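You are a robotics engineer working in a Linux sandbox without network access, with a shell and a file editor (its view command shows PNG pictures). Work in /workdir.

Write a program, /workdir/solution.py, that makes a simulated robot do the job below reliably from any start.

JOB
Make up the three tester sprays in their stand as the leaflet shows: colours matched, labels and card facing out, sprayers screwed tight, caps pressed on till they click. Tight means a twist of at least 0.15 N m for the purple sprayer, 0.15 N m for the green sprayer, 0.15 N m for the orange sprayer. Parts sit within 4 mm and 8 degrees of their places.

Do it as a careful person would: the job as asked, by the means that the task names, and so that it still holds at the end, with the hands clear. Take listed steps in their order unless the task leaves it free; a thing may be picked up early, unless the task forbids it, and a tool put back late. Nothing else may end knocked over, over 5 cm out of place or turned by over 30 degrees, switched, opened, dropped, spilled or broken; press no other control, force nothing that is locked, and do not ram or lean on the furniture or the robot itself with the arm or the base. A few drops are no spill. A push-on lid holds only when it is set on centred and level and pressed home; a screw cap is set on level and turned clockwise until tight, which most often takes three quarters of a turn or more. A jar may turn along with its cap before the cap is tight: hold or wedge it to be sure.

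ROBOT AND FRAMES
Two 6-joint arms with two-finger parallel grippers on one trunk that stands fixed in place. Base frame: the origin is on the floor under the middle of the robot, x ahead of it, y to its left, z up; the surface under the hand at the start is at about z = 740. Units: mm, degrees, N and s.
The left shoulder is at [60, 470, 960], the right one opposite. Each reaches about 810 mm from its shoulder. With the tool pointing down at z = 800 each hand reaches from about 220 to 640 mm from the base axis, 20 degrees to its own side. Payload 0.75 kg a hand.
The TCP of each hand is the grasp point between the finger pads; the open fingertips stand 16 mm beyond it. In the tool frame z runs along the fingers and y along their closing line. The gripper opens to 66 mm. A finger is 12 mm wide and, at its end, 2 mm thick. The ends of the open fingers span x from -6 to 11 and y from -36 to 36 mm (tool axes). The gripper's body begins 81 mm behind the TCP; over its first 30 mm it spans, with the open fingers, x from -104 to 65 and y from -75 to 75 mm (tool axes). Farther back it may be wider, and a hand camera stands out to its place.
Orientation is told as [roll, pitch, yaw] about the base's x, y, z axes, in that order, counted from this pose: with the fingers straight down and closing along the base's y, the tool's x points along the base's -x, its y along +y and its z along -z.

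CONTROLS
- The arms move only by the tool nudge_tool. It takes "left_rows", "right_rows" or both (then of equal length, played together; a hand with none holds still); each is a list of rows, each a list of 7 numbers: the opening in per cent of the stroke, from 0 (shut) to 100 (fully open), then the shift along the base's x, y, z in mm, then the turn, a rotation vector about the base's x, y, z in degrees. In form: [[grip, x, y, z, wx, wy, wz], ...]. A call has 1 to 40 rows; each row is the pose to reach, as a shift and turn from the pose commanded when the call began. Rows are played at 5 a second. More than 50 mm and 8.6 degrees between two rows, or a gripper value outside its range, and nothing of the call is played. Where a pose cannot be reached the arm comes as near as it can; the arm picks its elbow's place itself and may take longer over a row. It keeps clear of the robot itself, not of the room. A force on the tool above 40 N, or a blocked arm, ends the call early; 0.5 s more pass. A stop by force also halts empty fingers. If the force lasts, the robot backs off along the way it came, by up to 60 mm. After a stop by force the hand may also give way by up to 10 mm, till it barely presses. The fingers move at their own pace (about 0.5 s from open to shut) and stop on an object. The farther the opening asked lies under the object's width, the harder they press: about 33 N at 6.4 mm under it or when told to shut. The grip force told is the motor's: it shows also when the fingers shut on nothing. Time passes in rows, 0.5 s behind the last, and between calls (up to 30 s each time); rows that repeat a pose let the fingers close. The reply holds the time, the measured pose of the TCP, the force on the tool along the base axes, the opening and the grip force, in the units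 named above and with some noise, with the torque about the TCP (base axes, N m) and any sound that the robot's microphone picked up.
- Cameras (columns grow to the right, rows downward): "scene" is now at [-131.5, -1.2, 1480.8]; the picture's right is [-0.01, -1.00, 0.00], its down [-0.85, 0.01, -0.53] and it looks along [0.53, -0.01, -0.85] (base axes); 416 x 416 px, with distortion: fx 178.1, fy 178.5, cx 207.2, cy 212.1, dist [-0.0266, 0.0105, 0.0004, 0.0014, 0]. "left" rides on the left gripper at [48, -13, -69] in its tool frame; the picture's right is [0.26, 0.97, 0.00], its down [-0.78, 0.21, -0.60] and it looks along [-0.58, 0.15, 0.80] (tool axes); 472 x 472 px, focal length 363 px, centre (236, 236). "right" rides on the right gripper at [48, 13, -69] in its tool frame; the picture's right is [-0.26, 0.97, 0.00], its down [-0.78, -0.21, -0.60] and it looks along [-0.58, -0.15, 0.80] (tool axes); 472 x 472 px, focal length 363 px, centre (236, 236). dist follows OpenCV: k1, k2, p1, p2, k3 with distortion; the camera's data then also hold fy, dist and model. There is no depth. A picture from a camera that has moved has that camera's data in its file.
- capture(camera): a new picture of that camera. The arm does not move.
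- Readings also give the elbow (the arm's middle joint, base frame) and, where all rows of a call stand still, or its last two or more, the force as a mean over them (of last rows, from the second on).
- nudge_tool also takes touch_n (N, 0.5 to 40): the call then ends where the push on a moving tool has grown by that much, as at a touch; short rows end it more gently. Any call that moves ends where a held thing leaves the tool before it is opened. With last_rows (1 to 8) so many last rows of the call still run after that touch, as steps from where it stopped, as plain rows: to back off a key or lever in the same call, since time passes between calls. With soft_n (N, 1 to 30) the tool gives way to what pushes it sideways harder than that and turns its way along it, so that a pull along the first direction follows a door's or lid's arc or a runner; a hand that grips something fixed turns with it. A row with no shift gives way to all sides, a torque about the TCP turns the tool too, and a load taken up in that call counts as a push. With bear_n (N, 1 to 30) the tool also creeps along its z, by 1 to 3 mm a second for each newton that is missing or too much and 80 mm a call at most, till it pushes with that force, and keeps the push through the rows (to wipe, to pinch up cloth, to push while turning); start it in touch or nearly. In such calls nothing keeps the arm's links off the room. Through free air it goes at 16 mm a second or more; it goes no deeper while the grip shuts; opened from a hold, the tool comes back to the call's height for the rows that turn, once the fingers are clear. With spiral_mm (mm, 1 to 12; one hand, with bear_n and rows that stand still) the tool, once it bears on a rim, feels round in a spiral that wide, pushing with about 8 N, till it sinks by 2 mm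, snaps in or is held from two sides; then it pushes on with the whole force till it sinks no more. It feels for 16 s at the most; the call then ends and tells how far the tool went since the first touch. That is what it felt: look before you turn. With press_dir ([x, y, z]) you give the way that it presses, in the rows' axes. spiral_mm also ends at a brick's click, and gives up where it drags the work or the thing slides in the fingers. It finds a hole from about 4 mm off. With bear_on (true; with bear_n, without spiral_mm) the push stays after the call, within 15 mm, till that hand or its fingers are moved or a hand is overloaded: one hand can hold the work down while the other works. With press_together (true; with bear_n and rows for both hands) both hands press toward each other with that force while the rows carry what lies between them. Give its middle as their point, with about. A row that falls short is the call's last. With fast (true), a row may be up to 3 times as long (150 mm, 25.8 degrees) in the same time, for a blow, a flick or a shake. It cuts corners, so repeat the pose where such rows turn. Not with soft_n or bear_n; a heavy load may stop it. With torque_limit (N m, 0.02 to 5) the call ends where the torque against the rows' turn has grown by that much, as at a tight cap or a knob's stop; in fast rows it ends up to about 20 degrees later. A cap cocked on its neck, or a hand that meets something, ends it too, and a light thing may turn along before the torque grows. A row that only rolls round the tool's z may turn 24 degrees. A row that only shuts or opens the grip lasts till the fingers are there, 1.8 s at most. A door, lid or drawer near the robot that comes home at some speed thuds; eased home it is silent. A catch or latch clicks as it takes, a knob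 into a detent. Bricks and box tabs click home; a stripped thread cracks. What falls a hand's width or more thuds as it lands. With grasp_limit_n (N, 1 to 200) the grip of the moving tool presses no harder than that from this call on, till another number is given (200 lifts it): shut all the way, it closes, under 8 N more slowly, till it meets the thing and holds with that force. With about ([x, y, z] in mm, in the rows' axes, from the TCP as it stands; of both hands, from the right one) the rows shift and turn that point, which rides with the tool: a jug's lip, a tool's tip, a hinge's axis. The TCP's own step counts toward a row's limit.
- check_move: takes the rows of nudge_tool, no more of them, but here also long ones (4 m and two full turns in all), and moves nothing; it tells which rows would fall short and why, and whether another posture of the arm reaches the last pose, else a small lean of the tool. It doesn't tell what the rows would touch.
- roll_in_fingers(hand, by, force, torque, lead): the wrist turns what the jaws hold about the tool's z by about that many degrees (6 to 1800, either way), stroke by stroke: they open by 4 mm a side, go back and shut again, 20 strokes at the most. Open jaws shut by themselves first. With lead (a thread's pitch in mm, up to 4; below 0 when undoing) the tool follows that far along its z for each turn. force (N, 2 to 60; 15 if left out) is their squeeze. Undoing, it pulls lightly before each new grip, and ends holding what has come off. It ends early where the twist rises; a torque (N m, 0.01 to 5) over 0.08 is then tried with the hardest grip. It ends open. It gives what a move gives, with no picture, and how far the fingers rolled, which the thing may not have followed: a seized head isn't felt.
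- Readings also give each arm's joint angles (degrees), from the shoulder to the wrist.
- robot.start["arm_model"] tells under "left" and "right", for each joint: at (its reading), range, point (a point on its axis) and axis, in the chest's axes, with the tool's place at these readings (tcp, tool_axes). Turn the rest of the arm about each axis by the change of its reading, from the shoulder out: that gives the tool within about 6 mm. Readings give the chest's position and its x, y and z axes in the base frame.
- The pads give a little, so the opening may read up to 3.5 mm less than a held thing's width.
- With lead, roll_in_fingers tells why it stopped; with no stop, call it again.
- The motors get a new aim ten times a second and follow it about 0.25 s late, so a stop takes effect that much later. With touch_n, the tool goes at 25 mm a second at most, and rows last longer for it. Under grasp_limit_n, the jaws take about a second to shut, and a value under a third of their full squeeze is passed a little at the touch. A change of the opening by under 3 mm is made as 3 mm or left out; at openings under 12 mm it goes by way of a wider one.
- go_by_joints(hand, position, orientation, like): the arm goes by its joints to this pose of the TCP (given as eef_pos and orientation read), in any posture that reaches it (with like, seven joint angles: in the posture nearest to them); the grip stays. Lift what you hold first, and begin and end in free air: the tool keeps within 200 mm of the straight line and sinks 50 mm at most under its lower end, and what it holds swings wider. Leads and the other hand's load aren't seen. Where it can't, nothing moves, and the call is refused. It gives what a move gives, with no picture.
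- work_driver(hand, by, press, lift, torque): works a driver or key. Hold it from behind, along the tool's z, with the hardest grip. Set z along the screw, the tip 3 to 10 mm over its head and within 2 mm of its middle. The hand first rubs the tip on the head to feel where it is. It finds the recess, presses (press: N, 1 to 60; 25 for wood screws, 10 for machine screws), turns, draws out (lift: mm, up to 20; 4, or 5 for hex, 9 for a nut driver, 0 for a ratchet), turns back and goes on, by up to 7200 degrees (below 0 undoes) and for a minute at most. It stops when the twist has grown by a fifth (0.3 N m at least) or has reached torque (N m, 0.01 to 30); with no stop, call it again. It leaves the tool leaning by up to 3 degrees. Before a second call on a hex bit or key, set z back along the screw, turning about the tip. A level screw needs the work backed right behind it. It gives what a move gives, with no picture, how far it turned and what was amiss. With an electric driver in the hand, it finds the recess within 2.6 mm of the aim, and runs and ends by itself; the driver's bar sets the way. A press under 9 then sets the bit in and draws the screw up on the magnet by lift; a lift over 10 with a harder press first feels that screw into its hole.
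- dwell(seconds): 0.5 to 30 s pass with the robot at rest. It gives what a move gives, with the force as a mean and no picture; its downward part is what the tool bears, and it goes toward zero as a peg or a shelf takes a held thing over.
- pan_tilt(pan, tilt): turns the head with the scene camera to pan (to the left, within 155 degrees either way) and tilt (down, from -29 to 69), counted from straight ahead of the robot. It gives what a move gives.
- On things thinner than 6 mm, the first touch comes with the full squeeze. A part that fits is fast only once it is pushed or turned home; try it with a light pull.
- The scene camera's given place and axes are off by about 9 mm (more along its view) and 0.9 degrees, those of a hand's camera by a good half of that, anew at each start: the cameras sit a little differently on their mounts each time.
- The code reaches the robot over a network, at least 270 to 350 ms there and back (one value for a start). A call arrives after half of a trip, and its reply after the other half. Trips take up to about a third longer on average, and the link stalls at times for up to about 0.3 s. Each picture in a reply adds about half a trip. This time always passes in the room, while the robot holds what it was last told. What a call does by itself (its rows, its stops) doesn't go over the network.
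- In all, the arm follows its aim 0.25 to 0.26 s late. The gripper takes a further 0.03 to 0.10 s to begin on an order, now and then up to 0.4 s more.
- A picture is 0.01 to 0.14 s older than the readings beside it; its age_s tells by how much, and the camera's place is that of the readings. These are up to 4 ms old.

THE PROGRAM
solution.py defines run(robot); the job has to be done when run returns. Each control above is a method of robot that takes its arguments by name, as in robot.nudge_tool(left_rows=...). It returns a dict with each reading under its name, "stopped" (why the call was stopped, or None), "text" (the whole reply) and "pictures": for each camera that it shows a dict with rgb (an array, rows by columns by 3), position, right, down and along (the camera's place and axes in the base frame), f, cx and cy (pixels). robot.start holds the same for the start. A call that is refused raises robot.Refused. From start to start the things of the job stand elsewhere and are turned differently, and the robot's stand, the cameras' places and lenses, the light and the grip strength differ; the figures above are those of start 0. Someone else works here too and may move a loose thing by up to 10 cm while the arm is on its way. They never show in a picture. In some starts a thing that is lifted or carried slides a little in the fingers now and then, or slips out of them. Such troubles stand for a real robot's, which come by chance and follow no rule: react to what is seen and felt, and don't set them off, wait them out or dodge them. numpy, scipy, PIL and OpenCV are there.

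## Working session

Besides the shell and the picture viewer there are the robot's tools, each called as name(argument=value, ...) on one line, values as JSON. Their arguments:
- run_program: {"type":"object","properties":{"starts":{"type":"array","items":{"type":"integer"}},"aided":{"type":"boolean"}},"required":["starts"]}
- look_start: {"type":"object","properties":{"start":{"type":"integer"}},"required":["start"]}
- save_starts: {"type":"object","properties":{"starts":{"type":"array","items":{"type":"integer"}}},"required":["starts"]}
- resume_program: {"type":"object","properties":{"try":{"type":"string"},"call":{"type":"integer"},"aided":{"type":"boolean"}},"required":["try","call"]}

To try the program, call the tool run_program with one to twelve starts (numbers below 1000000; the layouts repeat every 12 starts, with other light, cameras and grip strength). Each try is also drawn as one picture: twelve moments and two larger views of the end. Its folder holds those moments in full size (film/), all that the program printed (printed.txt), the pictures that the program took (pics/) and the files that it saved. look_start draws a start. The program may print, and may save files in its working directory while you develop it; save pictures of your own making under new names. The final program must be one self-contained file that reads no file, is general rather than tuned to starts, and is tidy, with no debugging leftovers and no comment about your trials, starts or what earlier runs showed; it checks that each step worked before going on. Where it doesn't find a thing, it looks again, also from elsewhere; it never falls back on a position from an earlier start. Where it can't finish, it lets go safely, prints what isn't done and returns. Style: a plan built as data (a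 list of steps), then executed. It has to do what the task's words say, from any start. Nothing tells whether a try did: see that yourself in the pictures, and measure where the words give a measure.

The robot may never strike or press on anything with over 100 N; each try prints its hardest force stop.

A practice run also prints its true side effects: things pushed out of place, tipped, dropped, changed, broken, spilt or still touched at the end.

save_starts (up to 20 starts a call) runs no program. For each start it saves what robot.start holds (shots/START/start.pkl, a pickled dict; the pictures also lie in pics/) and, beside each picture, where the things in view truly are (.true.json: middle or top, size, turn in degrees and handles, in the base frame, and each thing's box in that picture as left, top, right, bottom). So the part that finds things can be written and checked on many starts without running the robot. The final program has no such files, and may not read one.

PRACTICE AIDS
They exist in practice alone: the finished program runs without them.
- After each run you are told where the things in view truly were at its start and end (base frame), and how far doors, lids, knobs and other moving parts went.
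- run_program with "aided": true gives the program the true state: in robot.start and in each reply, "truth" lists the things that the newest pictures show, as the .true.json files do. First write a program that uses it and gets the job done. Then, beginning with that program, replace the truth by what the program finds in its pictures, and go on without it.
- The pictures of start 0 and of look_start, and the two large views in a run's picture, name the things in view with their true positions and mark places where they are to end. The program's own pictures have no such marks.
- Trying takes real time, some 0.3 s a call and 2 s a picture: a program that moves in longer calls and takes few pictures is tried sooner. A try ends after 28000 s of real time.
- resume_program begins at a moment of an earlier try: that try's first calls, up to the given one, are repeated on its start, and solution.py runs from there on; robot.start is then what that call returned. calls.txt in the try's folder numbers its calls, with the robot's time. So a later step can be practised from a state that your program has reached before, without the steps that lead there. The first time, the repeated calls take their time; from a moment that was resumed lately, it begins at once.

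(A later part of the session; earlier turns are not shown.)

run_program(starts=[144,145,146,147,148,149,150,151,152,153,154,155], aided=true)

```text
start 144: the program ran to its end; ended at 2632 s after 1311 calls; force stops 0; side effects: none; picture: runs/029_start144/film.png
truly, at the start (base frame, mm): lavender tester bottle middle [491.0, 128.0, 786.0], turned -134.0 degrees; purple scent cartridge middle [634.0, -178.0, 762.0], turned -17.0 degrees; lime tester bottle middle [613.0, 231.0, 786.0], turned 11.0 degrees; green scent cartridge middle [434.0, -248.0, 762.0], turned 145.0 degrees; sandal tester bottle middle [399.0, 222.0, 786.0], turned 84.0 degrees; orange scent cartridge middle [649.0, 50.0, 762.0], turned -148.0 degrees; tester card middle [449.0, -60.0, 772.0], turned -90.0 degrees; purple sprayer middle [381.0, -147.0, 756.0], turned -90.0 degrees; purple spray cap middle [428.0, 46.0, 752.0], turned -85.0 degrees; green sprayer middle [506.0, -419.0, 756.0], turned 109.0 degrees; green spray cap middle [332.0, 37.0, 752.0], turned 60.0 degrees; orange sprayer middle [481.0, -164.0, 756.0], turned -145.0 degrees; orange spray cap middle [311.0, -34.0, 752.0], turned -178.0 degrees; trial floor cleaner bottle middle [465.0, 360.0, 813.0], turned -55.0 degrees
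truly, at the end (base frame, mm): lavender tester bottle middle [551.0, 14.0, 792.0], turned -91.0 degrees; lime tester bottle middle [549.0, -61.0, 792.0], turned -92.0 degrees; sandal tester bottle middle [550.0, -135.0, 792.0], turned -93.0 degrees; tester card middle [449.0, -60.0, 772.0], turned -90.0 degrees; purple sprayer middle [551.0, 14.0, 819.0], turned 22.0 degrees; purple spray cap middle [551.0, 14.0, 863.0], turned -117.0 degrees; green sprayer middle [549.0, -61.0, 819.0], turned -5.0 degrees; green spray cap middle [549.0, -61.0, 863.0], turned 73.0 degrees; orange sprayer middle [550.0, -135.0, 819.0], turned 85.0 degrees; orange spray cap middle [550.0, -135.0, 863.0], turned -111.0 degrees; trial floor cleaner bottle middle [465.0, 360.0, 813.0], turned -55.0 degrees; trial toilet cleaner price card middle [452.0, 492.0, 770.0], turned -90.0 degrees; trial floor cleaner price card middle [452.0, 584.0, 770.0], turned -90.0 degrees; trial bathroom cleaner bottle middle [545.0, 360.0, 813.0], turned 80.0 degrees; trial bathroom cleaner price card middle [452.0, 676.0, 770.0], turned -90.0 degrees; trial toilet cleaner bottle middle [630.0, 356.0, 815.0], turned -115.0 degrees
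UNDONE [] setbacks 6 drops 4

start 145: the program ran to its end; ended at 2335 s after 1204 calls; force stops 0; side effects: none; picture: runs/029_start145/film.png
truly, at the start (base frame, mm): lavender tester bottle middle [610.0, 178.0, 786.0], turned -99.0 degrees; purple scent cartridge middle [389.0, 5.0, 762.0], turned 111.0 degrees; lime tester bottle middle [452.0, 224.0, 786.0], turned -125.0 degrees; green scent cartridge middle [332.0, -119.0, 762.0], turned -30.0 degrees; sandal tester bottle middle [529.0, 141.0, 786.0], turned -134.0 degrees; orange scent cartridge middle [611.0, -398.0, 762.0], turned 72.0 degrees; tester card middle [449.0, -60.0, 772.0], turned -90.0 degrees; purple sprayer middle [641.0, -269.0, 756.0], turned 26.0 degrees; purple spray cap middle [455.0, -150.0, 752.0], turned 111.0 degrees; green sprayer middle [498.0, -386.0, 756.0], turned 143.0 degrees; green spray cap middle [685.0, 229.0, 752.0], turned -114.0 degrees; orange sprayer middle [564.0, -76.0, 783.0], turned 83.0 degrees; orange spray cap middle [444.0, -204.0, 752.0], turned -27.0 degrees; trial floor cleaner bottle middle [465.0, 360.0, 813.0], turned -55.0 degrees
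truly, at the end (base frame, mm): lavender tester bottle middle [550.0, 15.0, 792.0], turned -93.0 degrees; lime tester bottle middle [550.0, -59.0, 792.0], turned -91.0 degrees; sandal tester bottle middle [550.0, -135.0, 792.0], turned -92.0 degrees; tester card middle [449.0, -60.0, 772.0], turned -90.0 degrees; purple sprayer middle [550.0, 15.0, 819.0], turned -142.0 degrees; purple spray cap middle [550.0, 15.0, 863.0], turned 83.0 degrees; green sprayer middle [550.0, -59.0, 819.0], turned 0.0 degrees; green spray cap middle [550.0, -59.0, 863.0], turned -175.0 degrees; orange sprayer middle [550.0, -135.0, 819.0], turned 110.0 degrees; orange spray cap middle [550.0, -135.0, 863.0], turned 3.0 degrees; trial floor cleaner bottle middle [465.0, 360.0, 813.0], turned -55.0 degrees; trial toilet cleaner price card middle [452.0, 492.0, 770.0], turned -90.0 degrees; trial floor cleaner price card middle [452.0, 584.0, 770.0], turned -90.0 degrees; trial bathroom cleaner bottle middle [545.0, 360.0, 813.0], turned 80.0 degrees; trial bathroom cleaner price card middle [452.0, 676.0, 770.0], turned -90.0 degrees; trial toilet cleaner bottle middle [630.0, 356.0, 815.0], turned -115.0 degrees
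UNDONE [] setbacks 4 drops 4

start 146: the program ran to its end; ended at 2655 s after 1363 calls; force stops 0; side effects: none; picture: runs/029_start146/film.png
truly, at the start (base frame, mm): lavender tester bottle middle [520.0, 157.0, 786.0], turned 71.0 degrees; purple scent cartridge middle [404.0, -148.0, 762.0], turned 154.0 degrees; lime tester bottle middle [604.0, 134.0, 786.0], turned 86.0 degrees; green scent cartridge middle [656.0, -155.0, 762.0], turned 81.0 degrees; sandal tester bottle middle [417.0, 142.0, 786.0], turned 108.0 degrees; orange scent cartridge middle [509.0, -390.0, 762.0], turned -168.0 degrees; tester card middle [449.0, -60.0, 772.0], turned -90.0 degrees; purple sprayer middle [478.0, -201.0, 756.0], turned 147.0 degrees; purple spray cap middle [360.0, -40.0, 752.0], turned 103.0 degrees; green sprayer middle [674.0, -352.0, 756.0], turned -125.0 degrees; green spray cap middle [493.0, 57.0, 752.0], turned 172.0 degrees; orange sprayer middle [359.0, -95.0, 756.0], turned 179.0 degrees; orange spray cap middle [372.0, 45.0, 752.0], turned -164.0 degrees; trial floor cleaner bottle middle [465.0, 360.0, 813.0], turned -55.0 degrees; trial bathroom cleaner bottle middle [545.0, 360.0, 813.0], turned 80.0 degrees; trial toilet cleaner bottle middle [630.0, 356.0, 815.0], turned -115.0 degrees
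truly, at the end (base frame, mm): lavender tester bottle middle [550.0, 15.0, 792.0], turned -93.0 degrees; lime tester bottle middle [550.0, -61.0, 792.0], turned -90.0 degrees; sandal tester bottle middle [550.0, -135.0, 792.0], turned -92.0 degrees; tester card middle [449.0, -60.0, 772.0], turned -90.0 degrees; purple sprayer middle [550.0, 15.0, 819.0], turned 49.0 degrees; purple spray cap middle [550.0, 15.0, 863.0], turned 127.0 degrees; green sprayer middle [550.0, -61.0, 819.0], turned -13.0 degrees; green spray cap middle [550.0, -61.0, 863.0], turned 161.0 degrees; orange sprayer middle [550.0, -135.0, 819.0], turned -27.0 degrees; orange spray cap middle [550.0, -135.0, 863.0], turned 132.0 degrees; trial floor cleaner bottle middle [465.0, 360.0, 813.0], turned -55.0 degrees; trial toilet cleaner price card middle [452.0, 492.0, 770.0], turned -90.0 degrees; trial floor cleaner price card middle [452.0, 584.0, 770.0], turned -90.0 degrees; trial bathroom cleaner bottle middle [545.0, 360.0, 813.0], turned 80.0 degrees; trial bathroom cleaner price card middle [452.0, 676.0, 770.0], turned -90.0 degrees; trial toilet cleaner bottle middle [630.0, 356.0, 815.0], turned -115.0 degrees
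UNDONE [] setbacks 6 drops 4

start 147: the program ran to its end; ended at 2957 s after 1428 calls; force stops 0; side effects: none; picture: runs/029_start147/film.png
truly, at the start (base frame, mm): lavender tester bottle middle [304.0, -175.0, 786.0], turned -141.0 degrees; purple scent cartridge middle [488.0, 48.0, 762.0], turned -64.0 degrees; lime tester bottle middle [603.0, 7.0, 786.0], turned 102.0 degrees; green scent cartridge middle [620.0, -270.0, 762.0], turned -64.0 degrees; sandal tester bottle middle [326.0, -46.0, 786.0], turned 67.0 degrees; orange scent cartridge middle [301.0, -273.0, 762.0], turned -111.0 degrees; tester card middle [399.0, -110.0, 772.0], turned -90.0 degrees; purple sprayer middle [416.0, -231.0, 756.0], turned -16.0 degrees; purple spray cap middle [579.0, 101.0, 752.0], turned 89.0 degrees; green sprayer middle [666.0, -175.0, 776.0], turned 136.0 degrees; green spray cap middle [405.0, 25.0, 752.0], turned 118.0 degrees; orange sprayer middle [601.0, -142.0, 756.0], turned 153.0 degrees; orange spray cap middle [395.0, 112.0, 752.0], turned 129.0 degrees; trial floor cleaner bottle middle [415.0, 310.0, 813.0], turned -55.0 degrees; trial bathroom cleaner bottle middle [495.0, 310.0, 813.0], turned 80.0 degrees
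truly, at the end (base frame, mm): lavender tester bottle middle [500.0, -35.0, 792.0], turned -92.0 degrees; lime tester bottle middle [500.0, -110.0, 792.0], turned -91.0 degrees; sandal tester bottle middle [500.0, -185.0, 792.0], turned -93.0 degrees; tester card middle [399.0, -110.0, 772.0], turned -90.0 degrees; purple sprayer middle [500.0, -35.0, 819.0], turned -30.0 degrees; purple spray cap middle [500.0, -35.0, 863.0], turned 102.0 degrees; green sprayer middle [500.0, -110.0, 819.0], turned -122.0 degrees; green spray cap middle [500.0, -110.0, 863.0], turned 118.0 degrees; orange sprayer middle [500.0, -185.0, 819.0], turned -70.0 degrees; orange spray cap middle [500.0, -185.0, 863.0], turned 150.0 degrees; trial toilet cleaner price card middle [402.0, 442.0, 770.0], turned -90.0 degrees; trial floor cleaner price card middle [402.0, 534.0, 770.0], turned -90.0 degrees; trial floor cleaner bottle middle [415.0, 310.0, 813.0], turned -55.0 degrees; trial bathroom cleaner price card middle [402.0, 626.0, 770.0], turned -90.0 degrees; trial bathroom cleaner bottle middle [495.0, 310.0, 813.0], turned 80.0 degrees; trial toilet cleaner bottle middle [580.0, 306.0, 815.0], turned -115.0 degrees
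UNDONE [] setbacks 5 drops 4

start 148: the program ran to its end; ended at 2286 s after 1142 calls; force stops 0; side effects: none; picture: runs/029_start148/film.png
truly, at the start (base frame, mm): lavender tester bottle middle [473.0, 133.0, 786.0], turned -168.0 degrees; purple scent cartridge middle [319.0, -49.0, 762.0], turned -128.0 degrees; lime tester bottle middle [694.0, 225.0, 786.0], turned -108.0 degrees; green scent cartridge middle [600.0, -317.0, 762.0], turned 22.0 degrees; sandal tester bottle middle [581.0, 72.0, 786.0], turned 106.0 degrees; orange scent cartridge middle [572.0, -197.0, 749.0], turned -97.0 degrees; tester card middle [399.0, -60.0, 772.0], turned -90.0 degrees; purple sprayer middle [399.0, -155.0, 756.0], turned -2.0 degrees; purple spray cap middle [326.0, 43.0, 752.0], turned -103.0 degrees; green sprayer middle [518.0, -206.0, 760.0], turned -37.0 degrees; green spray cap middle [461.0, 225.0, 752.0], turned 156.0 degrees; orange sprayer middle [484.0, -23.0, 781.0], turned 90.0 degrees; orange spray cap middle [514.0, 242.0, 752.0], turned 163.0 degrees; trial floor cleaner bottle middle [415.0, 360.0, 813.0], turned -55.0 degrees; trial bathroom cleaner bottle middle [495.0, 360.0, 813.0], turned 80.0 degrees; trial toilet cleaner bottle middle [580.0, 356.0, 815.0], turned -115.0 degrees
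truly, at the end (base frame, mm): lavender tester bottle middle [500.0, 15.0, 792.0], turned -93.0 degrees; lime tester bottle middle [500.0, -60.0, 792.0], turned -93.0 degrees; sandal tester bottle middle [500.0, -135.0, 792.0], turned -93.0 degrees; tester card middle [399.0, -60.0, 772.0], turned -90.0 degrees; purple sprayer middle [500.0, 15.0, 819.0], turned -43.0 degrees; purple spray cap middle [500.0, 15.0, 863.0], turned -159.0 degrees; green sprayer middle [500.0, -60.0, 819.0], turned 145.0 degrees; green spray cap middle [500.0, -60.0, 863.0], turned 94.0 degrees; orange sprayer middle [500.0, -135.0, 819.0], turned -32.0 degrees; orange spray cap middle [500.0, -135.0, 863.0], turned 85.0 degrees; trial floor cleaner bottle middle [415.0, 360.0, 813.0], turned -55.0 degrees; trial toilet cleaner price card middle [402.0, 492.0, 770.0], turned -90.0 degrees; trial floor cleaner price card middle [402.0, 584.0, 770.0], turned -90.0 degrees; trial bathroom cleaner bottle middle [495.0, 360.0, 813.0], turned 80.0 degrees; trial bathroom cleaner price card middle [402.0, 676.0, 770.0], turned -90.0 degrees; trial toilet cleaner bottle middle [580.0, 356.0, 815.0], turned -115.0 degrees
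UNDONE [] setbacks 5 drops 4

start 149: the program ran to its end; ended at 2569 s after 1291 calls; force stops 0; side effects: none; picture: runs/029_start149/film.png
truly, at the start (base frame, mm): lavender tester bottle middle [360.0, -48.0, 786.0], turned 97.0 degrees; purple scent cartridge middle [450.0, -151.0, 762.0], turned 91.0 degrees; lime tester bottle middle [683.0, 261.0, 786.0], turned -129.0 degrees; green scent cartridge middle [580.0, -204.0, 749.0], turned 166.0 degrees; sandal tester bottle middle [512.0, 101.0, 786.0], turned -86.0 degrees; orange scent cartridge middle [612.0, 92.0, 762.0], turned -60.0 degrees; tester card middle [449.0, -60.0, 772.0], turned -90.0 degrees; purple sprayer middle [354.0, -219.0, 756.0], turned 32.0 degrees; purple spray cap middle [545.0, 186.0, 752.0], turned 142.0 degrees; green sprayer middle [586.0, -352.0, 793.0], turned 170.0 degrees; green spray cap middle [482.0, 229.0, 752.0], turned 112.0 degrees; orange sprayer middle [381.0, -333.0, 756.0], turned -56.0 degrees; orange spray cap middle [459.0, 128.0, 752.0], turned -179.0 degrees; trial bathroom cleaner price card middle [452.0, 676.0, 770.0], turned -90.0 degrees; trial floor cleaner price card middle [452.0, 584.0, 770.0], turned -90.0 degrees; trial disinfectant price card middle [454.0, 768.0, 770.0], turned -90.0 degrees
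truly, at the end (base frame, mm): lavender tester bottle middle [551.0, 15.0, 792.0], turned -92.0 degrees; lime tester bottle middle [550.0, -60.0, 792.0], turned -93.0 degrees; sandal tester bottle middle [550.0, -135.0, 792.0], turned -92.0 degrees; tester card middle [449.0, -60.0, 772.0], turned -90.0 degrees; purple sprayer middle [551.0, 15.0, 819.0], turned -7.0 degrees; purple spray cap middle [551.0, 15.0, 863.0], turned 147.0 degrees; green sprayer middle [550.0, -60.0, 819.0], turned 136.0 degrees; green spray cap middle [550.0, -60.0, 863.0], turned 38.0 degrees; orange sprayer middle [550.0, -135.0, 819.0], turned 149.0 degrees; orange spray cap middle [550.0, -135.0, 863.0], turned -139.0 degrees; trial floor cleaner bottle middle [465.0, 360.0, 813.0], turned -55.0 degrees; trial toilet cleaner price card middle [452.0, 492.0, 770.0], turned -90.0 degrees; trial floor cleaner price card middle [452.0, 584.0, 770.0], turned -90.0 degrees; trial bathroom cleaner bottle middle [545.0, 360.0, 813.0], turned 80.0 degrees; trial bathroom cleaner price card middle [452.0, 676.0, 770.0], turned -90.0 degrees; trial toilet cleaner bottle middle [630.0, 356.0, 815.0], turned -115.0 degrees
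UNDONE [] setbacks 5 drops 4

start 150: the program ran to its end; ended at 2061 s after 1044 calls; force stops 0; side effects: none; picture: runs/029_start150/film.png
truly, at the start (base frame, mm): lavender tester bottle middle [381.0, 191.0, 786.0], turned 25.0 degrees; purple scent cartridge middle [585.0, -221.0, 762.0], turned 88.0 degrees; lime tester bottle middle [762.0, 279.0, 786.0], turned 96.0 degrees; green scent cartridge middle [498.0, -126.0, 762.0], turned 38.0 degrees; sandal tester bottle middle [530.0, 172.0, 786.0], turned -146.0 degrees; orange scent cartridge middle [416.0, -163.0, 762.0], turned 42.0 degrees; tester card middle [449.0, -60.0, 772.0], turned -90.0 degrees; purple sprayer middle [650.0, -117.0, 756.0], turned -90.0 degrees; purple spray cap middle [424.0, 72.0, 752.0], turned 37.0 degrees; green sprayer middle [408.0, -320.0, 756.0], turned -102.0 degrees; green spray cap middle [353.0, -99.0, 752.0], turned -156.0 degrees; orange sprayer middle [348.0, -41.0, 756.0], turned -8.0 degrees; orange spray cap middle [478.0, 258.0, 752.0], turned 7.0 degrees; trial floor cleaner bottle middle [465.0, 360.0, 813.0], turned -55.0 degrees; trial bathroom cleaner bottle middle [545.0, 360.0, 813.0], turned 80.0 degrees; trial toilet cleaner bottle middle [630.0, 356.0, 815.0], turned -115.0 degrees
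truly, at the end (base frame, mm): lavender tester bottle middle [550.0, 15.0, 792.0], turned -93.0 degrees; lime tester bottle middle [551.0, -59.0, 792.0], turned -92.0 degrees; sandal tester bottle middle [551.0, -136.0, 792.0], turned -91.0 degrees; tester card middle [449.0, -60.0, 772.0], turned -90.0 degrees; purple sprayer middle [550.0, 15.0, 819.0], turned -29.0 degrees; purple spray cap middle [550.0, 15.0, 863.0], turned 84.0 degrees; green sprayer middle [551.0, -59.0, 819.0], turned -29.0 degrees; green spray cap middle [551.0, -59.0, 863.0], turned -41.0 degrees; orange sprayer middle [551.0, -136.0, 819.0], turned 76.0 degrees; orange spray cap middle [551.0, -136.0, 863.0], turned -64.0 degrees; trial floor cleaner bottle middle [465.0, 360.0, 813.0], turned -55.0 degrees; trial toilet cleaner price card middle [452.0, 492.0, 770.0], turned -90.0 degrees; trial floor cleaner price card middle [452.0, 584.0, 770.0], turned -90.0 degrees; trial bathroom cleaner bottle middle [545.0, 360.0, 813.0], turned 80.0 degrees; trial bathroom cleaner price card middle [452.0, 676.0, 770.0], turned -90.0 degrees; trial toilet cleaner bottle middle [630.0, 356.0, 815.0], turned -115.0 degrees
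UNDONE [] setbacks 2 drops 2

start 151: the program ran to its end; ended at 2378 s after 1151 calls; force stops 0; side effects: none; picture: runs/029_start151/film.png
truly, at the start (base frame, mm): lavender tester bottle middle [369.0, 46.0, 786.0], turned -32.0 degrees; purple scent cartridge middle [394.0, -193.0, 762.0], turned 143.0 degrees; lime tester bottle middle [639.0, -10.0, 786.0], turned 17.0 degrees; green scent cartridge middle [476.0, -400.0, 762.0], turned -148.0 degrees; sandal tester bottle middle [528.0, 124.0, 786.0], turned -5.0 degrees; orange scent cartridge middle [659.0, -439.0, 762.0], turned -54.0 degrees; tester card middle [449.0, -60.0, 772.0], turned -90.0 degrees; purple sprayer middle [391.0, -367.0, 756.0], turned 91.0 degrees; purple spray cap middle [508.0, 260.0, 752.0], turned 11.0 degrees; green sprayer middle [306.0, -221.0, 756.0], turned -42.0 degrees; green spray cap middle [498.0, -157.0, 752.0], turned 163.0 degrees; orange sprayer middle [442.0, -302.0, 756.0], turned -78.0 degrees; orange spray cap middle [658.0, 222.0, 752.0], turned 68.0 degrees; trial floor cleaner bottle middle [465.0, 360.0, 813.0], turned -55.0 degrees; trial bathroom cleaner bottle middle [545.0, 360.0, 813.0], turned 80.0 degrees; trial toilet cleaner bottle middle [630.0, 356.0, 815.0], turned -115.0 degrees
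truly, at the end (base frame, mm): lavender tester bottle middle [550.0, 15.0, 792.0], turned -93.0 degrees; lime tester bottle middle [550.0, -59.0, 792.0], turned -92.0 degrees; sandal tester bottle middle [550.0, -135.0, 792.0], turned -93.0 degrees; tester card middle [449.0, -60.0, 772.0], turned -90.0 degrees; purple sprayer middle [550.0, 15.0, 819.0], turned -15.0 degrees; purple spray cap middle [550.0, 15.0, 863.0], turned -71.0 degrees; green sprayer middle [550.0, -59.0, 819.0], turned -91.0 degrees; green spray cap middle [550.0, -59.0, 863.0], turned -169.0 degrees; orange sprayer middle [550.0, -135.0, 819.0], turned 92.0 degrees; orange spray cap middle [550.0, -135.0, 863.0], turned -57.0 degrees; trial floor cleaner bottle middle [465.0, 360.0, 813.0], turned -55.0 degrees; trial toilet cleaner price card middle [452.0, 492.0, 770.0], turned -90.0 degrees; trial floor cleaner price card middle [452.0, 584.0, 770.0], turned -90.0 degrees; trial bathroom cleaner bottle middle [545.0, 360.0, 813.0], turned 80.0 degrees; trial bathroom cleaner price card middle [452.0, 676.0, 770.0], turned -90.0 degrees; trial toilet cleaner bottle middle [630.0, 356.0, 815.0], turned -115.0 degrees
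UNDONE [] setbacks 4 drops 4

start 152: the program ran to its end; ended at 2655 s after 1231 calls; force stops 0; side effects: none; picture: runs/029_start152/film.png
truly, at the start (base frame, mm): lavender tester bottle middle [444.0, 36.0, 786.0], turned 50.0 degrees; purple scent cartridge middle [595.0, -115.0, 762.0], turned 96.0 degrees; lime tester bottle middle [677.0, 45.0, 786.0], turned -15.0 degrees; green scent cartridge middle [386.0, -333.0, 762.0], turned 26.0 degrees; sandal tester bottle middle [562.0, 97.0, 786.0], turned -100.0 degrees; orange scent cartridge middle [444.0, -255.0, 762.0], turned 127.0 degrees; tester card middle [399.0, -210.0, 772.0], turned -90.0 degrees; purple sprayer middle [590.0, -373.0, 756.0], turned -13.0 degrees; purple spray cap middle [278.0, -222.0, 752.0], turned -167.0 degrees; green sprayer middle [582.0, -330.0, 756.0], turned -18.0 degrees; green spray cap middle [359.0, -104.0, 752.0], turned 67.0 degrees; orange sprayer middle [478.0, -351.0, 756.0], turned -28.0 degrees; orange spray cap middle [291.0, -150.0, 752.0], turned 0.0 degrees; trial floor cleaner bottle middle [415.0, 210.0, 813.0], turned -55.0 degrees; trial bathroom cleaner bottle middle [495.0, 210.0, 813.0], turned 80.0 degrees; trial toilet cleaner bottle middle [580.0, 206.0, 815.0], turned -115.0 degrees
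truly, at the end (base frame, mm): lavender tester bottle middle [500.0, -135.0, 792.0], turned -93.0 degrees; lime tester bottle middle [500.0, -210.0, 792.0], turned -93.0 degrees; sandal tester bottle middle [500.0, -285.0, 792.0], turned -93.0 degrees; tester card middle [399.0, -210.0, 772.0], turned -90.0 degrees; purple sprayer middle [500.0, -135.0, 819.0], turned -43.0 degrees; purple spray cap middle [500.0, -135.0, 863.0], turned 86.0 degrees; green sprayer middle [500.0, -210.0, 819.0], turned -53.0 degrees; green spray cap middle [500.0, -210.0, 863.0], turned 48.0 degrees; orange sprayer middle [500.0, -285.0, 819.0], turned -171.0 degrees; orange spray cap middle [500.0, -285.0, 863.0], turned -145.0 degrees; trial floor cleaner price card middle [402.0, 434.0, 770.0], turned -90.0 degrees; trial bathroom cleaner price card middle [402.0, 526.0, 770.0], turned -90.0 degrees; trial toilet cleaner price card middle [402.0, 342.0, 770.0], turned -90.0 degrees; trial disinfectant price card middle [404.0, 618.0, 770.0], turned -90.0 degrees; trial floor cleaner bottle middle [415.0, 210.0, 813.0], turned -55.0 degrees; trial disinfectant bottle middle [410.0, 745.0, 806.0], turned 40.0 degrees
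UNDONE [] setbacks 7 drops 4

start 153: the program ran to its end; ended at 2307 s after 1160 calls; force stops 0; side effects: none; picture: runs/029_start153/film.png
truly, at the start (base frame, mm): lavender tester bottle middle [321.0, 213.0, 786.0], turned 33.0 degrees; purple scent cartridge middle [526.0, -186.0, 749.0], turned 96.0 degrees; lime tester bottle middle [624.0, 130.0, 786.0], turned 51.0 degrees; green scent cartridge middle [489.0, -122.0, 762.0], turned -174.0 degrees; sandal tester bottle middle [347.0, 45.0, 786.0], turned 126.0 degrees; orange scent cartridge middle [401.0, -280.0, 762.0], turned 113.0 degrees; tester card middle [449.0, -60.0, 772.0], turned -90.0 degrees; purple sprayer middle [642.0, -176.0, 756.0], turned -68.0 degrees; purple spray cap middle [518.0, 187.0, 752.0], turned -179.0 degrees; green sprayer middle [408.0, -145.0, 756.0], turned 67.0 degrees; green spray cap middle [511.0, 132.0, 752.0], turned -11.0 degrees; orange sprayer middle [677.0, -332.0, 756.0], turned -147.0 degrees; orange spray cap middle [448.0, 52.0, 752.0], turned -131.0 degrees; trial floor cleaner bottle middle [465.0, 360.0, 813.0], turned -55.0 degrees; trial bathroom cleaner bottle middle [545.0, 360.0, 813.0], turned 80.0 degrees
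truly, at the end (base frame, mm): lavender tester bottle middle [550.0, 15.0, 792.0], turned -92.0 degrees; lime tester bottle middle [549.0, -60.0, 792.0], turned -91.0 degrees; sandal tester bottle middle [550.0, -135.0, 792.0], turned -92.0 degrees; tester card middle [449.0, -60.0, 772.0], turned -90.0 degrees; purple sprayer middle [550.0, 15.0, 819.0], turned -74.0 degrees; purple spray cap middle [550.0, 15.0, 863.0], turned -142.0 degrees; green sprayer middle [549.0, -60.0, 819.0], turned -28.0 degrees; green spray cap middle [549.0, -60.0, 863.0], turned -49.0 degrees; orange sprayer middle [550.0, -135.0, 819.0], turned -40.0 degrees; orange spray cap middle [550.0, -135.0, 863.0], turned -157.0 degrees; trial floor cleaner bottle middle [465.0, 360.0, 813.0], turned -55.0 degrees; trial toilet cleaner price card middle [452.0, 492.0, 770.0], turned -90.0 degrees; trial floor cleaner price card middle [452.0, 584.0, 770.0], turned -90.0 degrees; trial bathroom cleaner bottle middle [545.0, 360.0, 813.0], turned 80.0 degrees; trial bathroom cleaner price card middle [452.0, 676.0, 770.0], turned -90.0 degrees; trial toilet cleaner bottle middle [630.0, 356.0, 815.0], turned -115.0 degrees
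UNDONE [] setbacks 6 drops 4

start 154: the program ran to its end; ended at 2500 s after 1260 calls; force stops 0; side effects: none; picture: runs/029_start154/film.png
truly, at the start (base frame, mm): lavender tester bottle middle [517.0, 216.0, 786.0], turned -34.0 degrees; purple scent cartridge middle [588.0, -397.0, 762.0], turned -92.0 degrees; lime tester bottle middle [506.0, 123.0, 786.0], turned 4.0 degrees; green scent cartridge middle [426.0, -418.0, 762.0], turned 90.0 degrees; sandal tester bottle middle [327.0, 126.0, 786.0], turned -37.0 degrees; orange scent cartridge middle [476.0, -374.0, 762.0], turned -113.0 degrees; tester card middle [399.0, -60.0, 772.0], turned -90.0 degrees; purple sprayer middle [486.0, -194.0, 756.0], turned 175.0 degrees; purple spray cap middle [439.0, -114.0, 752.0], turned 145.0 degrees; green sprayer middle [391.0, -268.0, 756.0], turned -79.0 degrees; green spray cap middle [342.0, 16.0, 752.0], turned -104.0 degrees; orange sprayer middle [304.0, -180.0, 756.0], turned -178.0 degrees; orange spray cap middle [391.0, 211.0, 752.0], turned -177.0 degrees; trial floor cleaner bottle middle [415.0, 360.0, 813.0], turned -55.0 degrees; trial bathroom cleaner bottle middle [495.0, 360.0, 813.0], turned 80.0 degrees; trial toilet cleaner bottle middle [580.0, 356.0, 815.0], turned -115.0 degrees
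truly, at the end (base frame, mm): lavender tester bottle middle [500.0, 15.0, 792.0], turned -92.0 degrees; lime tester bottle middle [500.0, -59.0, 792.0], turned -92.0 degrees; sandal tester bottle middle [501.0, -135.0, 792.0], turned -92.0 degrees; tester card middle [399.0, -60.0, 772.0], turned -90.0 degrees; purple sprayer middle [500.0, 15.0, 819.0], turned -10.0 degrees; purple spray cap middle [500.0, 15.0, 863.0], turned -142.0 degrees; green sprayer middle [500.0, -59.0, 819.0], turned 118.0 degrees; green spray cap middle [500.0, -59.0, 863.0], turned -122.0 degrees; orange sprayer middle [501.0, -135.0, 819.0], turned 89.0 degrees; orange spray cap middle [501.0, -135.0, 863.0], turned 93.0 degrees; trial floor cleaner bottle middle [415.0, 360.0, 813.0], turned -55.0 degrees; trial toilet cleaner price card middle [402.0, 492.0, 770.0], turned -90.0 degrees; trial floor cleaner price card middle [402.0, 584.0, 770.0], turned -90.0 degrees; trial bathroom cleaner bottle middle [495.0, 360.0, 813.0], turned 80.0 degrees; trial bathroom cleaner price card middle [402.0, 676.0, 770.0], turned -90.0 degrees; trial toilet cleaner bottle middle [580.0, 356.0, 815.0], turned -115.0 degrees
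UNDONE [] setbacks 7 drops 4

start 155: the program ran to its end; ended at 2375 s after 1116 calls; force stops 0; side effects: none; picture: runs/029_start155/film.png
truly, at the start (base frame, mm): lavender tester bottle middle [501.0, 169.0, 786.0], turned -169.0 degrees; purple scent cartridge middle [613.0, -364.0, 762.0], turned 170.0 degrees; lime tester bottle middle [544.0, 102.0, 786.0], turned -78.0 degrees; green scent cartridge middle [368.0, -270.0, 762.0], turned -115.0 degrees; sandal tester bottle middle [362.0, 68.0, 786.0], turned -142.0 degrees; orange scent cartridge middle [608.0, -169.0, 762.0], turned 3.0 degrees; tester card middle [399.0, -160.0, 772.0], turned -90.0 degrees; purple sprayer middle [482.0, -547.0, 756.0], turned 0.0 degrees; purple spray cap middle [553.0, 3.0, 752.0], turned -148.0 degrees; green sprayer middle [515.0, -315.0, 759.0], turned -112.0 degrees; green spray cap middle [608.0, -114.0, 752.0], turned -55.0 degrees; orange sprayer middle [280.0, -175.0, 756.0], turned 78.0 degrees; orange spray cap middle [612.0, 142.0, 752.0], turned -108.0 degrees; trial floor cleaner bottle middle [415.0, 260.0, 813.0], turned -55.0 degrees; trial bathroom cleaner bottle middle [495.0, 260.0, 813.0], turned 80.0 degrees; trial toilet cleaner bottle middle [580.0, 256.0, 815.0], turned -115.0 degrees
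truly, at the end (base frame, mm): lavender tester bottle middle [500.0, -85.0, 792.0], turned -93.0 degrees; lime tester bottle middle [476.0, -160.0, 795.0], turned -94.0 degrees; sandal tester bottle middle [500.0, -235.0, 792.0], turned -94.0 degrees; tester card middle [399.0, -160.0, 772.0], turned -90.0 degrees; purple sprayer middle [500.0, -85.0, 819.0], turned 19.0 degrees; purple spray cap middle [553.0, 3.0, 752.0], turned -148.0 degrees; green sprayer middle [452.0, -158.0, 782.0], turned -50.0 degrees; green spray cap middle [390.0, -58.0, 752.0], turned -96.0 degrees; orange sprayer middle [500.0, -235.0, 819.0], turned 110.0 degrees; orange spray cap middle [612.0, 142.0, 752.0], turned -108.0 degrees; trial floor cleaner price card middle [402.0, 484.0, 770.0], turned -90.0 degrees; trial toilet cleaner price card middle [402.0, 392.0, 770.0], turned -90.0 degrees; trial bathroom cleaner price card middle [402.0, 576.0, 770.0], turned -90.0 degrees; trial floor cleaner bottle middle [415.0, 260.0, 813.0], turned -55.0 degrees; trial bathroom cleaner bottle middle [495.0, 260.0, 813.0], turned 80.0 degrees; trial toilet cleaner bottle middle [580.0, 256.0, 815.0], turned -115.0 degrees
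UNDONE ['the green sprayer is not screwed tight', 'the purple cap is not pressed on', 'the green cap is not pressed on'] setbacks 10 drops 4
```

```bash
cd /workdir; for s in 144 145 146 147 148 149 150 151 152 153 154 155; do echo "--- $s"; grep -E "Setback|DROPPED|Error" runs/029_start$s/out.txt | cut -c1-110 | awk '/DROPPED/{d=$0; getline; print "  (drop)" substr(d,1,60); next}{print}'; done
```

```text
--- 144
  (drop)   [259] DROPPED green cartridge row 10/20 at [513.1, -135.8
  (drop)   [308] DROPPED orange cartridge row 20/25 at [532.8, 44.7,
  (drop)   [534] DROPPED purple sprayer row 5/25 at [382.7, -149.9, 
Setback: the fingers do not get to the orange sprayer.
  (drop)   [1114] DROPPED green cap row 5/13 at [459.7, -6.1, 896.8]
Setback: the orange cap is not as it was.
--- 145
  (drop)   [353] DROPPED orange cartridge row 2/6 at [612.4, -397.2,
  (drop)   [420] DROPPED purple sprayer row 7/9 at [664.9, -259.8, 8
  (drop)   [496] DROPPED green sprayer row 3/9 at [371.9, -166.7, 80
  (drop)   [524] DROPPED orange sprayer row 1/9 at [410.9, 68.8, 790
--- 146
  (drop)   [331] DROPPED purple cartridge row 6/18 at [458.2, -84.1,
  (drop)   [378] DROPPED green cartridge row 4/6 at [653.6, -153.6, 
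Setback: the right arm did not get there.
  (drop)   [598] DROPPED purple sprayer row 16/25 at [500.5, -118.8,
Setback: the orange sprayer is not as it was.
  (drop)   [1177] DROPPED purple cap row 4/12 at [459.0, -11.4, 886.
--- 147
  (drop)   [75] DROPPED green sprayer row 12/25 at [509.8, -132.7, 1
  (drop)   [491] DROPPED purple cartridge row 4/9 at [491.1, 4.4, 93
  (drop)   [538] DROPPED green cartridge row 24/25 at [285.1, -151.8
Setback: the right arm fell short.
  (drop)   [782] DROPPED purple sprayer row 3/9 at [429.0, -235.5, 8
--- 148
  (drop)   [78] DROPPED orange sprayer row 15/25 at [441.3, -112.2, 
  (drop)   [378] DROPPED green cartridge row 3/6 at [609.1, -310.5, 
  (drop)   [618] DROPPED green sprayer row 5/18 at [478.3, -126.3, 9
Setback: the green sprayer is not as it was.
  (drop)   [970] DROPPED purple cap row 1/5 at [334.0, 52.0, 788.6]
--- 149
  (drop)   [322] DROPPED green cartridge row 18/25 at [492.2, -76.5,
  (drop)   [406] DROPPED orange cartridge row 3/11 at [438.5, -81.2,
Setback: the fingers do not get to the purple sprayer.
  (drop)   [845] DROPPED orange sprayer row 14/25 at [483.7, -251.6,
  (drop)   [1217] DROPPED orange cap row 1/5 at [446.4, 132.9, 795.3
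--- 150
  (drop)   [312] DROPPED green cartridge row 4/6 at [498.4, -133.6, 
  (drop)   [557] DROPPED green sprayer row 19/25 at [523.9, -200.3, 
--- 151
  (drop)   [230] DROPPED purple cartridge row 13/19 at [524.7, -31.4
  (drop)   [322] DROPPED orange cartridge row 1/15 at [644.9, -437.5
  (drop)   [581] DROPPED green sprayer row 9/22 at [451.1, -218.1, 8
  (drop)   [650] DROPPED orange sprayer row 23/25 at [478.2, -163.5,
--- 152
  (drop)   [78] DROPPED purple cartridge row 12/14 at [355.0, 8.5, 8
  (drop)   [325] DROPPED green cartridge row 6/11 at [477.7, -228.3,
Setback: the orange cartridge is not as it was.
Setback: the fingers do not get to the orange cartridge.
  (drop)   [480] DROPPED orange cartridge row 4/6 at [441.6, -267.7,
Setback: the right arm did not get there.
  (drop)   [752] DROPPED orange sprayer row 14/25 at [463.1, -165.5,
--- 153
  (drop)   [224] DROPPED purple cartridge row 13/25 at [504.3, -164.
  (drop)   [307] DROPPED orange cartridge row 4/6 at [402.7, -271.0,
Setback: the purple sprayer is not as it was.
Setback: the green sprayer is not as it was.
  (drop)   [470] DROPPED orange sprayer row 2/9 at [702.6, -316.2, 8
  (drop)   [501] DROPPED purple sprayer row 6/25 at [570.7, -184.0, 
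--- 154
  (drop)   [225] DROPPED green cartridge row 5/6 at [429.7, -416.9, 
  (drop)   [255] DROPPED orange cartridge row 4/17 at [481.8, -321.6
Setback: the green sprayer is not as it was.
  (drop)   [620] DROPPED orange sprayer row 9/25 at [342.2, -210.9, 
  (drop)   [667] DROPPED green sprayer row 2/9 at [332.1, -331.0, 79
Setback: the right arm stopped in row 9 (right hand): the held thing left the tool; the commanded pose is now 
Setback: the right arm fell short.
--- 155
  (drop)   [75] DROPPED green sprayer row 8/9 at [507.4, -308.2, 859
  (drop)   [395] DROPPED green cartridge row 3/6 at [369.1, -271.4, 
  (drop)   [424] DROPPED orange cartridge row 3/24 at [575.6, -187.6
Setback: the purple sprayer is not as it was.
Setback: the green sprayer is not upright and screwed down.
  (drop)   [718] DROPPED orange sprayer row 24/25 at [506.7, -239.5,
Setback: the green sprayer is not as it was.
Setback: the green sprayer is not as it was.
Setback: the green sprayer is not as it was.
Setback: the green sprayer is not as it was.
```

```bash
cd /workdir && grep -n "green" runs/029_start155/out.txt | grep -n -E "sprayer|bottle" | cut -c1-230 | tail -70
```

```text
1:3:[64] route green sprayer cost=16.34 hand=right lean=120.00 to=[435.9 -10.3 755.5]
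2:4:[68] approach green sprayer score=0.73 latest=0.58 n=137 moved=[-0.9 -0.  -1.4  0.9  1.9 -0.8] TRUE mine-[ 2.3 -4.  -1.1] tilt 97/95.7 yaw -112
3:5:   [75] DROPPED green sprayer row 8/9 at [507.4, -308.2, 859.4]
4:7:[77] lost green sprayer score=0.22 gap=0.00 TRUE mine-[ 3.7 -0.8 91.7] tilt 90/94.4 yaw -102
5:9:[91] locate green sprayer score=0.30 TRUE mine-[ 4.9 -4.2  1.5] tilt 90/97.7 yaw -102
6:10:[100] spotted green sprayer  TRUE mine-[ 3.3 -5.1  0.5] tilt 90/90.0 yaw -102
7:11:[106] locate green sprayer score=0.67 TRUE mine-[ 3.8 -3.8  0.7] tilt 90/89.7 yaw -102
8:13:[106] route green sprayer cost=inf hand=left lean=170.00 to=[ 512.2 -319.3  755.8] TRUE mine-[ 3.8 -3.8  0.7] tilt 90/89.7 yaw -102
9:14:[106] last resort green sprayer cost=4.04 hand=right TRUE mine-[ 3.8 -3.8  0.7] tilt 90/89.7 yaw -102
10:15:[110] approach green sprayer score=0.73 latest=0.37 n=106 moved=[-1.1 -0.3 -0.2  0.   0.1 -0.1] TRUE mine-[ 2.6 -4.1  0.5] tilt 90/89.6 yaw -102
11:16:[118] measure green sprayer k=0 score=0.53 moved=[-0.5  0.1  0.8  0.1  1.   0.2] shift=[0. 0. 0.] gap=3.10 TRUE mine-[ 6.9 -5.  -0.1] tilt 91/88.4 yaw -101
12:17:[119] measure green sprayer k=0 score=0.53 moved=[ 0.  -0.   0.1  0.   0.1  0.1] shift=[0. 0. 0.] gap=3.10 TRUE mine-[ 7.1 -5.   0.2] tilt 91/88.4 yaw -101
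13:18:[125] measure green sprayer k=0 score=0.46 moved=[ 3.6  0.2 -1.7 -0.4 -2.5 -0.7] shift=[0. 0. 0.] gap=3.10 TRUE mine-[ 3.8 -2.6  0.6] tilt 93/92.7 yaw -24
14:19:[129] measure green sprayer k=0 score=0.55 moved=[ 0.6 -0.1  1.   0.2  2.6  0.4] shift=[0. 0. 0.] gap=3.10 TRUE mine-[ 4.2 -3.7 -0.9] tilt 90/87.4 yaw -30
15:22:[136] measure green sprayer k=0 score=0.59 moved=[-0.1 -0.  -0.1  0.   0.6  0.1] shift=[0. 0. 0.] gap=3.10 TRUE mine-[ 3.8 -3.5 -1.4] tilt 93/89.5 yaw -25
16:23:[136] seated green sprayer miss=[0.4 0.3 0.2] TRUE mine-[ 3.8 -3.5 -1.4] tilt 93/89.5 yaw -25
17:24:[141] put green sprayer score=0.47 off=[-2.9  2.5 -0. ] lean=1.01 TRUE mine-[ 5.3 -4.2  0.4] tilt 90/89.6 yaw -25
28:63:[262] route green bottle cost=11.73 hand=right lean=50.00 to=[ 503.7 -163.3  746. ] TRUE mine-[ 4.1 -3.2  0.2] tilt 0/0.1 yaw -78/-78
29:64:[270] approach green bottle score=0.53 latest=0.49 n=136 moved=[ 0.3  0.  -0.7  0.  -0.   1.3] TRUE mine-[ 4.4 -3.2 -0.5] tilt 0/0.1 yaw -78/-77
30:65:[279] measure green bottle k=0 score=0.81 moved=[-0.  -0.5  0.1  0.4  0.4  0.1] shift=[0. 0. 0.] gap=21.30 TRUE mine-[ 4.3 -3.6  0.9] tilt 0/0.5 yaw -78/-77
31:66:[283] measure green bottle k=0 score=0.89 moved=[-0.7  1.1 -0.8 -2.1 -0.6  0.8] shift=[-0.1  0.   0.3] gap=21.30 TRUE mine-[ 3.4 -3.4  0.5] tilt 0/0.4 yaw -91/-92
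32:67:[289] measure green bottle k=0 score=0.89 moved=[-0.1 -0.1  0.1  0.1 -0.  -0.1] shift=[-0.4 -0.2  0. ] gap=21.30 TRUE mine-[ 3.5 -3.7  0.3] tilt 0/0.3 yaw -89/-90
33:72:[299] measure green bottle k=0 score=0.88 moved=[-0.4 -0.3 -0.5 -0.3 -0.4  0.5] shift=[ 0.   0.1 -0. ] gap=21.30 TRUE mine-[ 3.9 -3.4  0.6] tilt 0/0.1 yaw -90/-91
34:73:[299] seated green bottle miss=[1.2 0.8 0.6] TRUE mine-[ 3.9 -3.4  0.6] tilt 0/0.1 yaw -90/-91
35:74:[304] put green bottle score=0.78 off=[0.7 1.5 0.4] lean=0.28 TRUE mine-[ 3.6 -2.8  0.4] tilt 0/0.3 yaw -90/-89
49:155:[569] route green sprayer cost=8.49 hand=right lean=70.00 to=[ 504.6 -161.8  826. ] TRUE mine-[ 5.3 -3.2  0.4] tilt 90/89.6 yaw -27
50:156:[574] approach green sprayer score=0.56 latest=0.50 n=143 moved=[-0.9 -0.1 -0.1  0.1 -0.1  2.7] TRUE mine-[ 4.2 -3.1  0.3] tilt 90/89.8 yaw -27
51:157:[579] measure green sprayer k=0 score=0.72 moved=[-0.6 -0.2  0.1  0.   0.1  0.2] shift=[0. 0. 0.] gap=30.00 TRUE mine-[ 4.1 -3.2 -0.2] tilt 90/89.6 yaw -27
52:158:[585] measure green sprayer k=0 score=0.77 moved=[ 0.3 -0.  -0.6  0.1 -0.1  0.2] shift=[ 0.6  0.7 -1.3] gap=30.00 TRUE mine-[ 3.8 -2.9  0.7] tilt 0/0.5 yaw 37
53:159:[591] measure green sprayer k=0 score=0.81 moved=[-0.1  0.1 -0.1 -0.1 -0.1 -0.2] shift=[ 0.5  0.6 -1.3] gap=30.00 TRUE mine-[ 3.1 -2.7  0.3] tilt 1/0.6 yaw 37
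54:166:[601] measure green sprayer k=0 score=0.83 moved=[ 0.  -0.1  0.5  0.   0.4  0.1] shift=[-0.1 -0.1 -1. ] gap=30.00 TRUE mine-[ 3.1 -3.4 -0.5] tilt 0/0.4 yaw 37
55:167:[605] measure green sprayer k=0 score=0.84 moved=[ 0.   0.  -0.  -0.  -0.1 -0. ] shift=[ 0.  -0.  -0.8] gap=30.00 TRUE mine-[ 3.4 -3.1 -0.7] tilt 0/0.1 yaw 37
56:170:[609] measure green sprayer k=0 score=0.85 moved=[ 0.1  0.  -0.3 -0.  -0.2 -0.1] shift=[ 0.1  0.1 -0.5] gap=30.00 TRUE mine-[ 3.9 -3.6 -0. ] tilt 0/0.2 yaw 37
57:171:[609] seated green sprayer miss=[0.2 0.1 5.3] TRUE mine-[ 3.9 -3.6 -0. ] tilt 0/0.2 yaw 37
58:172:[614] put green sprayer score=0.76 off=[-0.1  0.   5.1] lean=0.15 TRUE mine-[ 3.5 -2.8  0.3] tilt 0/0.1 yaw 37
59:173:[620] approach green sprayer score=0.69 latest=0.52 n=115 moved=[ 0.7 -0.4 -0.5  0.2  0.1  0. ] TRUE mine-[ 4.2 -3.1 -0.2] tilt 0/0.2 yaw 37
60:174:[683] firm green sprayer k=12 n=31 stopped=False twist=0.28 true=[501.0, -159.0, 820.0] y-156 t1
61:175:[690] firm green sprayer k=2 n=32 stopped=False twist=0.36 true=[501.0, -160.0, 820.0] y-157 t1
62:176:[690] tight green sprayer hand=right lean=0.00 n=32 base=0.06 last=[0.03, 0.09, 0.28, 0.36]
63:177:[697] screwed green sprayer rise=-1.77 lean=10.07 scores=[0.11, 0.09, 0.06, 0.04, 0.07, 0.07, -0.01, -0.01, 0.12, 0.02] TRUE mine-[ 55.1 -20.4  35.5] tilt 117/10.1 yaw -50
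64:178:Setback: the green sprayer is not upright and screwed down.
65:214:[888] screwed green sprayer rise=3.58 lean=0.56 scores=[0.08, 0.1, 0.03, 0.03, 0.02, -0.03, -0.02, 0.01, 0.01, 0.05] TRUE mine-[50.9 -6.  40.8] tilt 118/0.6 yaw -50
66:215:[892] approach green sprayer score=0.09 latest=0.09 n=115 moved=[ 0.1 -1.6  0.4 -0.   0.3 -0. ] TRUE mine-[50.9 -7.7 41.2] tilt 118/0.3 yaw -50
67:216:Setback: the green sprayer is not as it was.
68:252:[1070] screwed green sprayer rise=-1.07 lean=10.12 scores=[0.06, 0.07, -0.02, 0.08, 0.02, -0.02, -0.03, -0.02, 0.02, 0.04] TRUE mine-[65.3  4.5 36.2] tilt 118/10.1 yaw -50
69:253:[1074] approach green sprayer score=0.08 latest=0.05 n=100 moved=[ 0.6  0.4 -0.2  0.5 -0.9  0.3] TRUE mine-[66.1  4.9 36. ] tilt 118/9.4 yaw -50
70:254:Setback: the green sprayer is not as it was.
71:256:[1086] screwed green sprayer rise=0.14 lean=0.40 scores=[0.09, 0.07, 0.0, 0.01, 0.02, -0.01, -0.0, 0.05, -0.01, -0.0] TRUE mine-[56.  -4.8 37.3] tilt 118/0.4 yaw -50
72:257:[1091] approach green sprayer score=0.05 latest=0.05 n=114 moved=[-1.7 -0.2  3.6 -0.  -0.3  0. ] TRUE mine-[54.3 -5.  40.9] tilt 118/0.3 yaw -50
73:258:Setback: the green sprayer is not as it was.
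74:260:[1103] screwed green sprayer rise=0.94 lean=0.26 scores=[0.05, 0.05, 0.0, 0.01, 0.03, -0.02, -0.01, 0.03, -0.04, -0.01] TRUE mine-[50.  -3.3 38.1] tilt 118/0.3 yaw -50
75:261:[1108] approach green sprayer score=0.04 latest=0.03 n=115 moved=[ 1.6 -0.  -0.5 -0.  -0.1 -0. ] TRUE mine-[51.6 -3.3 37.6] tilt 118/0.1 yaw -50
76:262:Setback: the green sprayer is not as it was.
```

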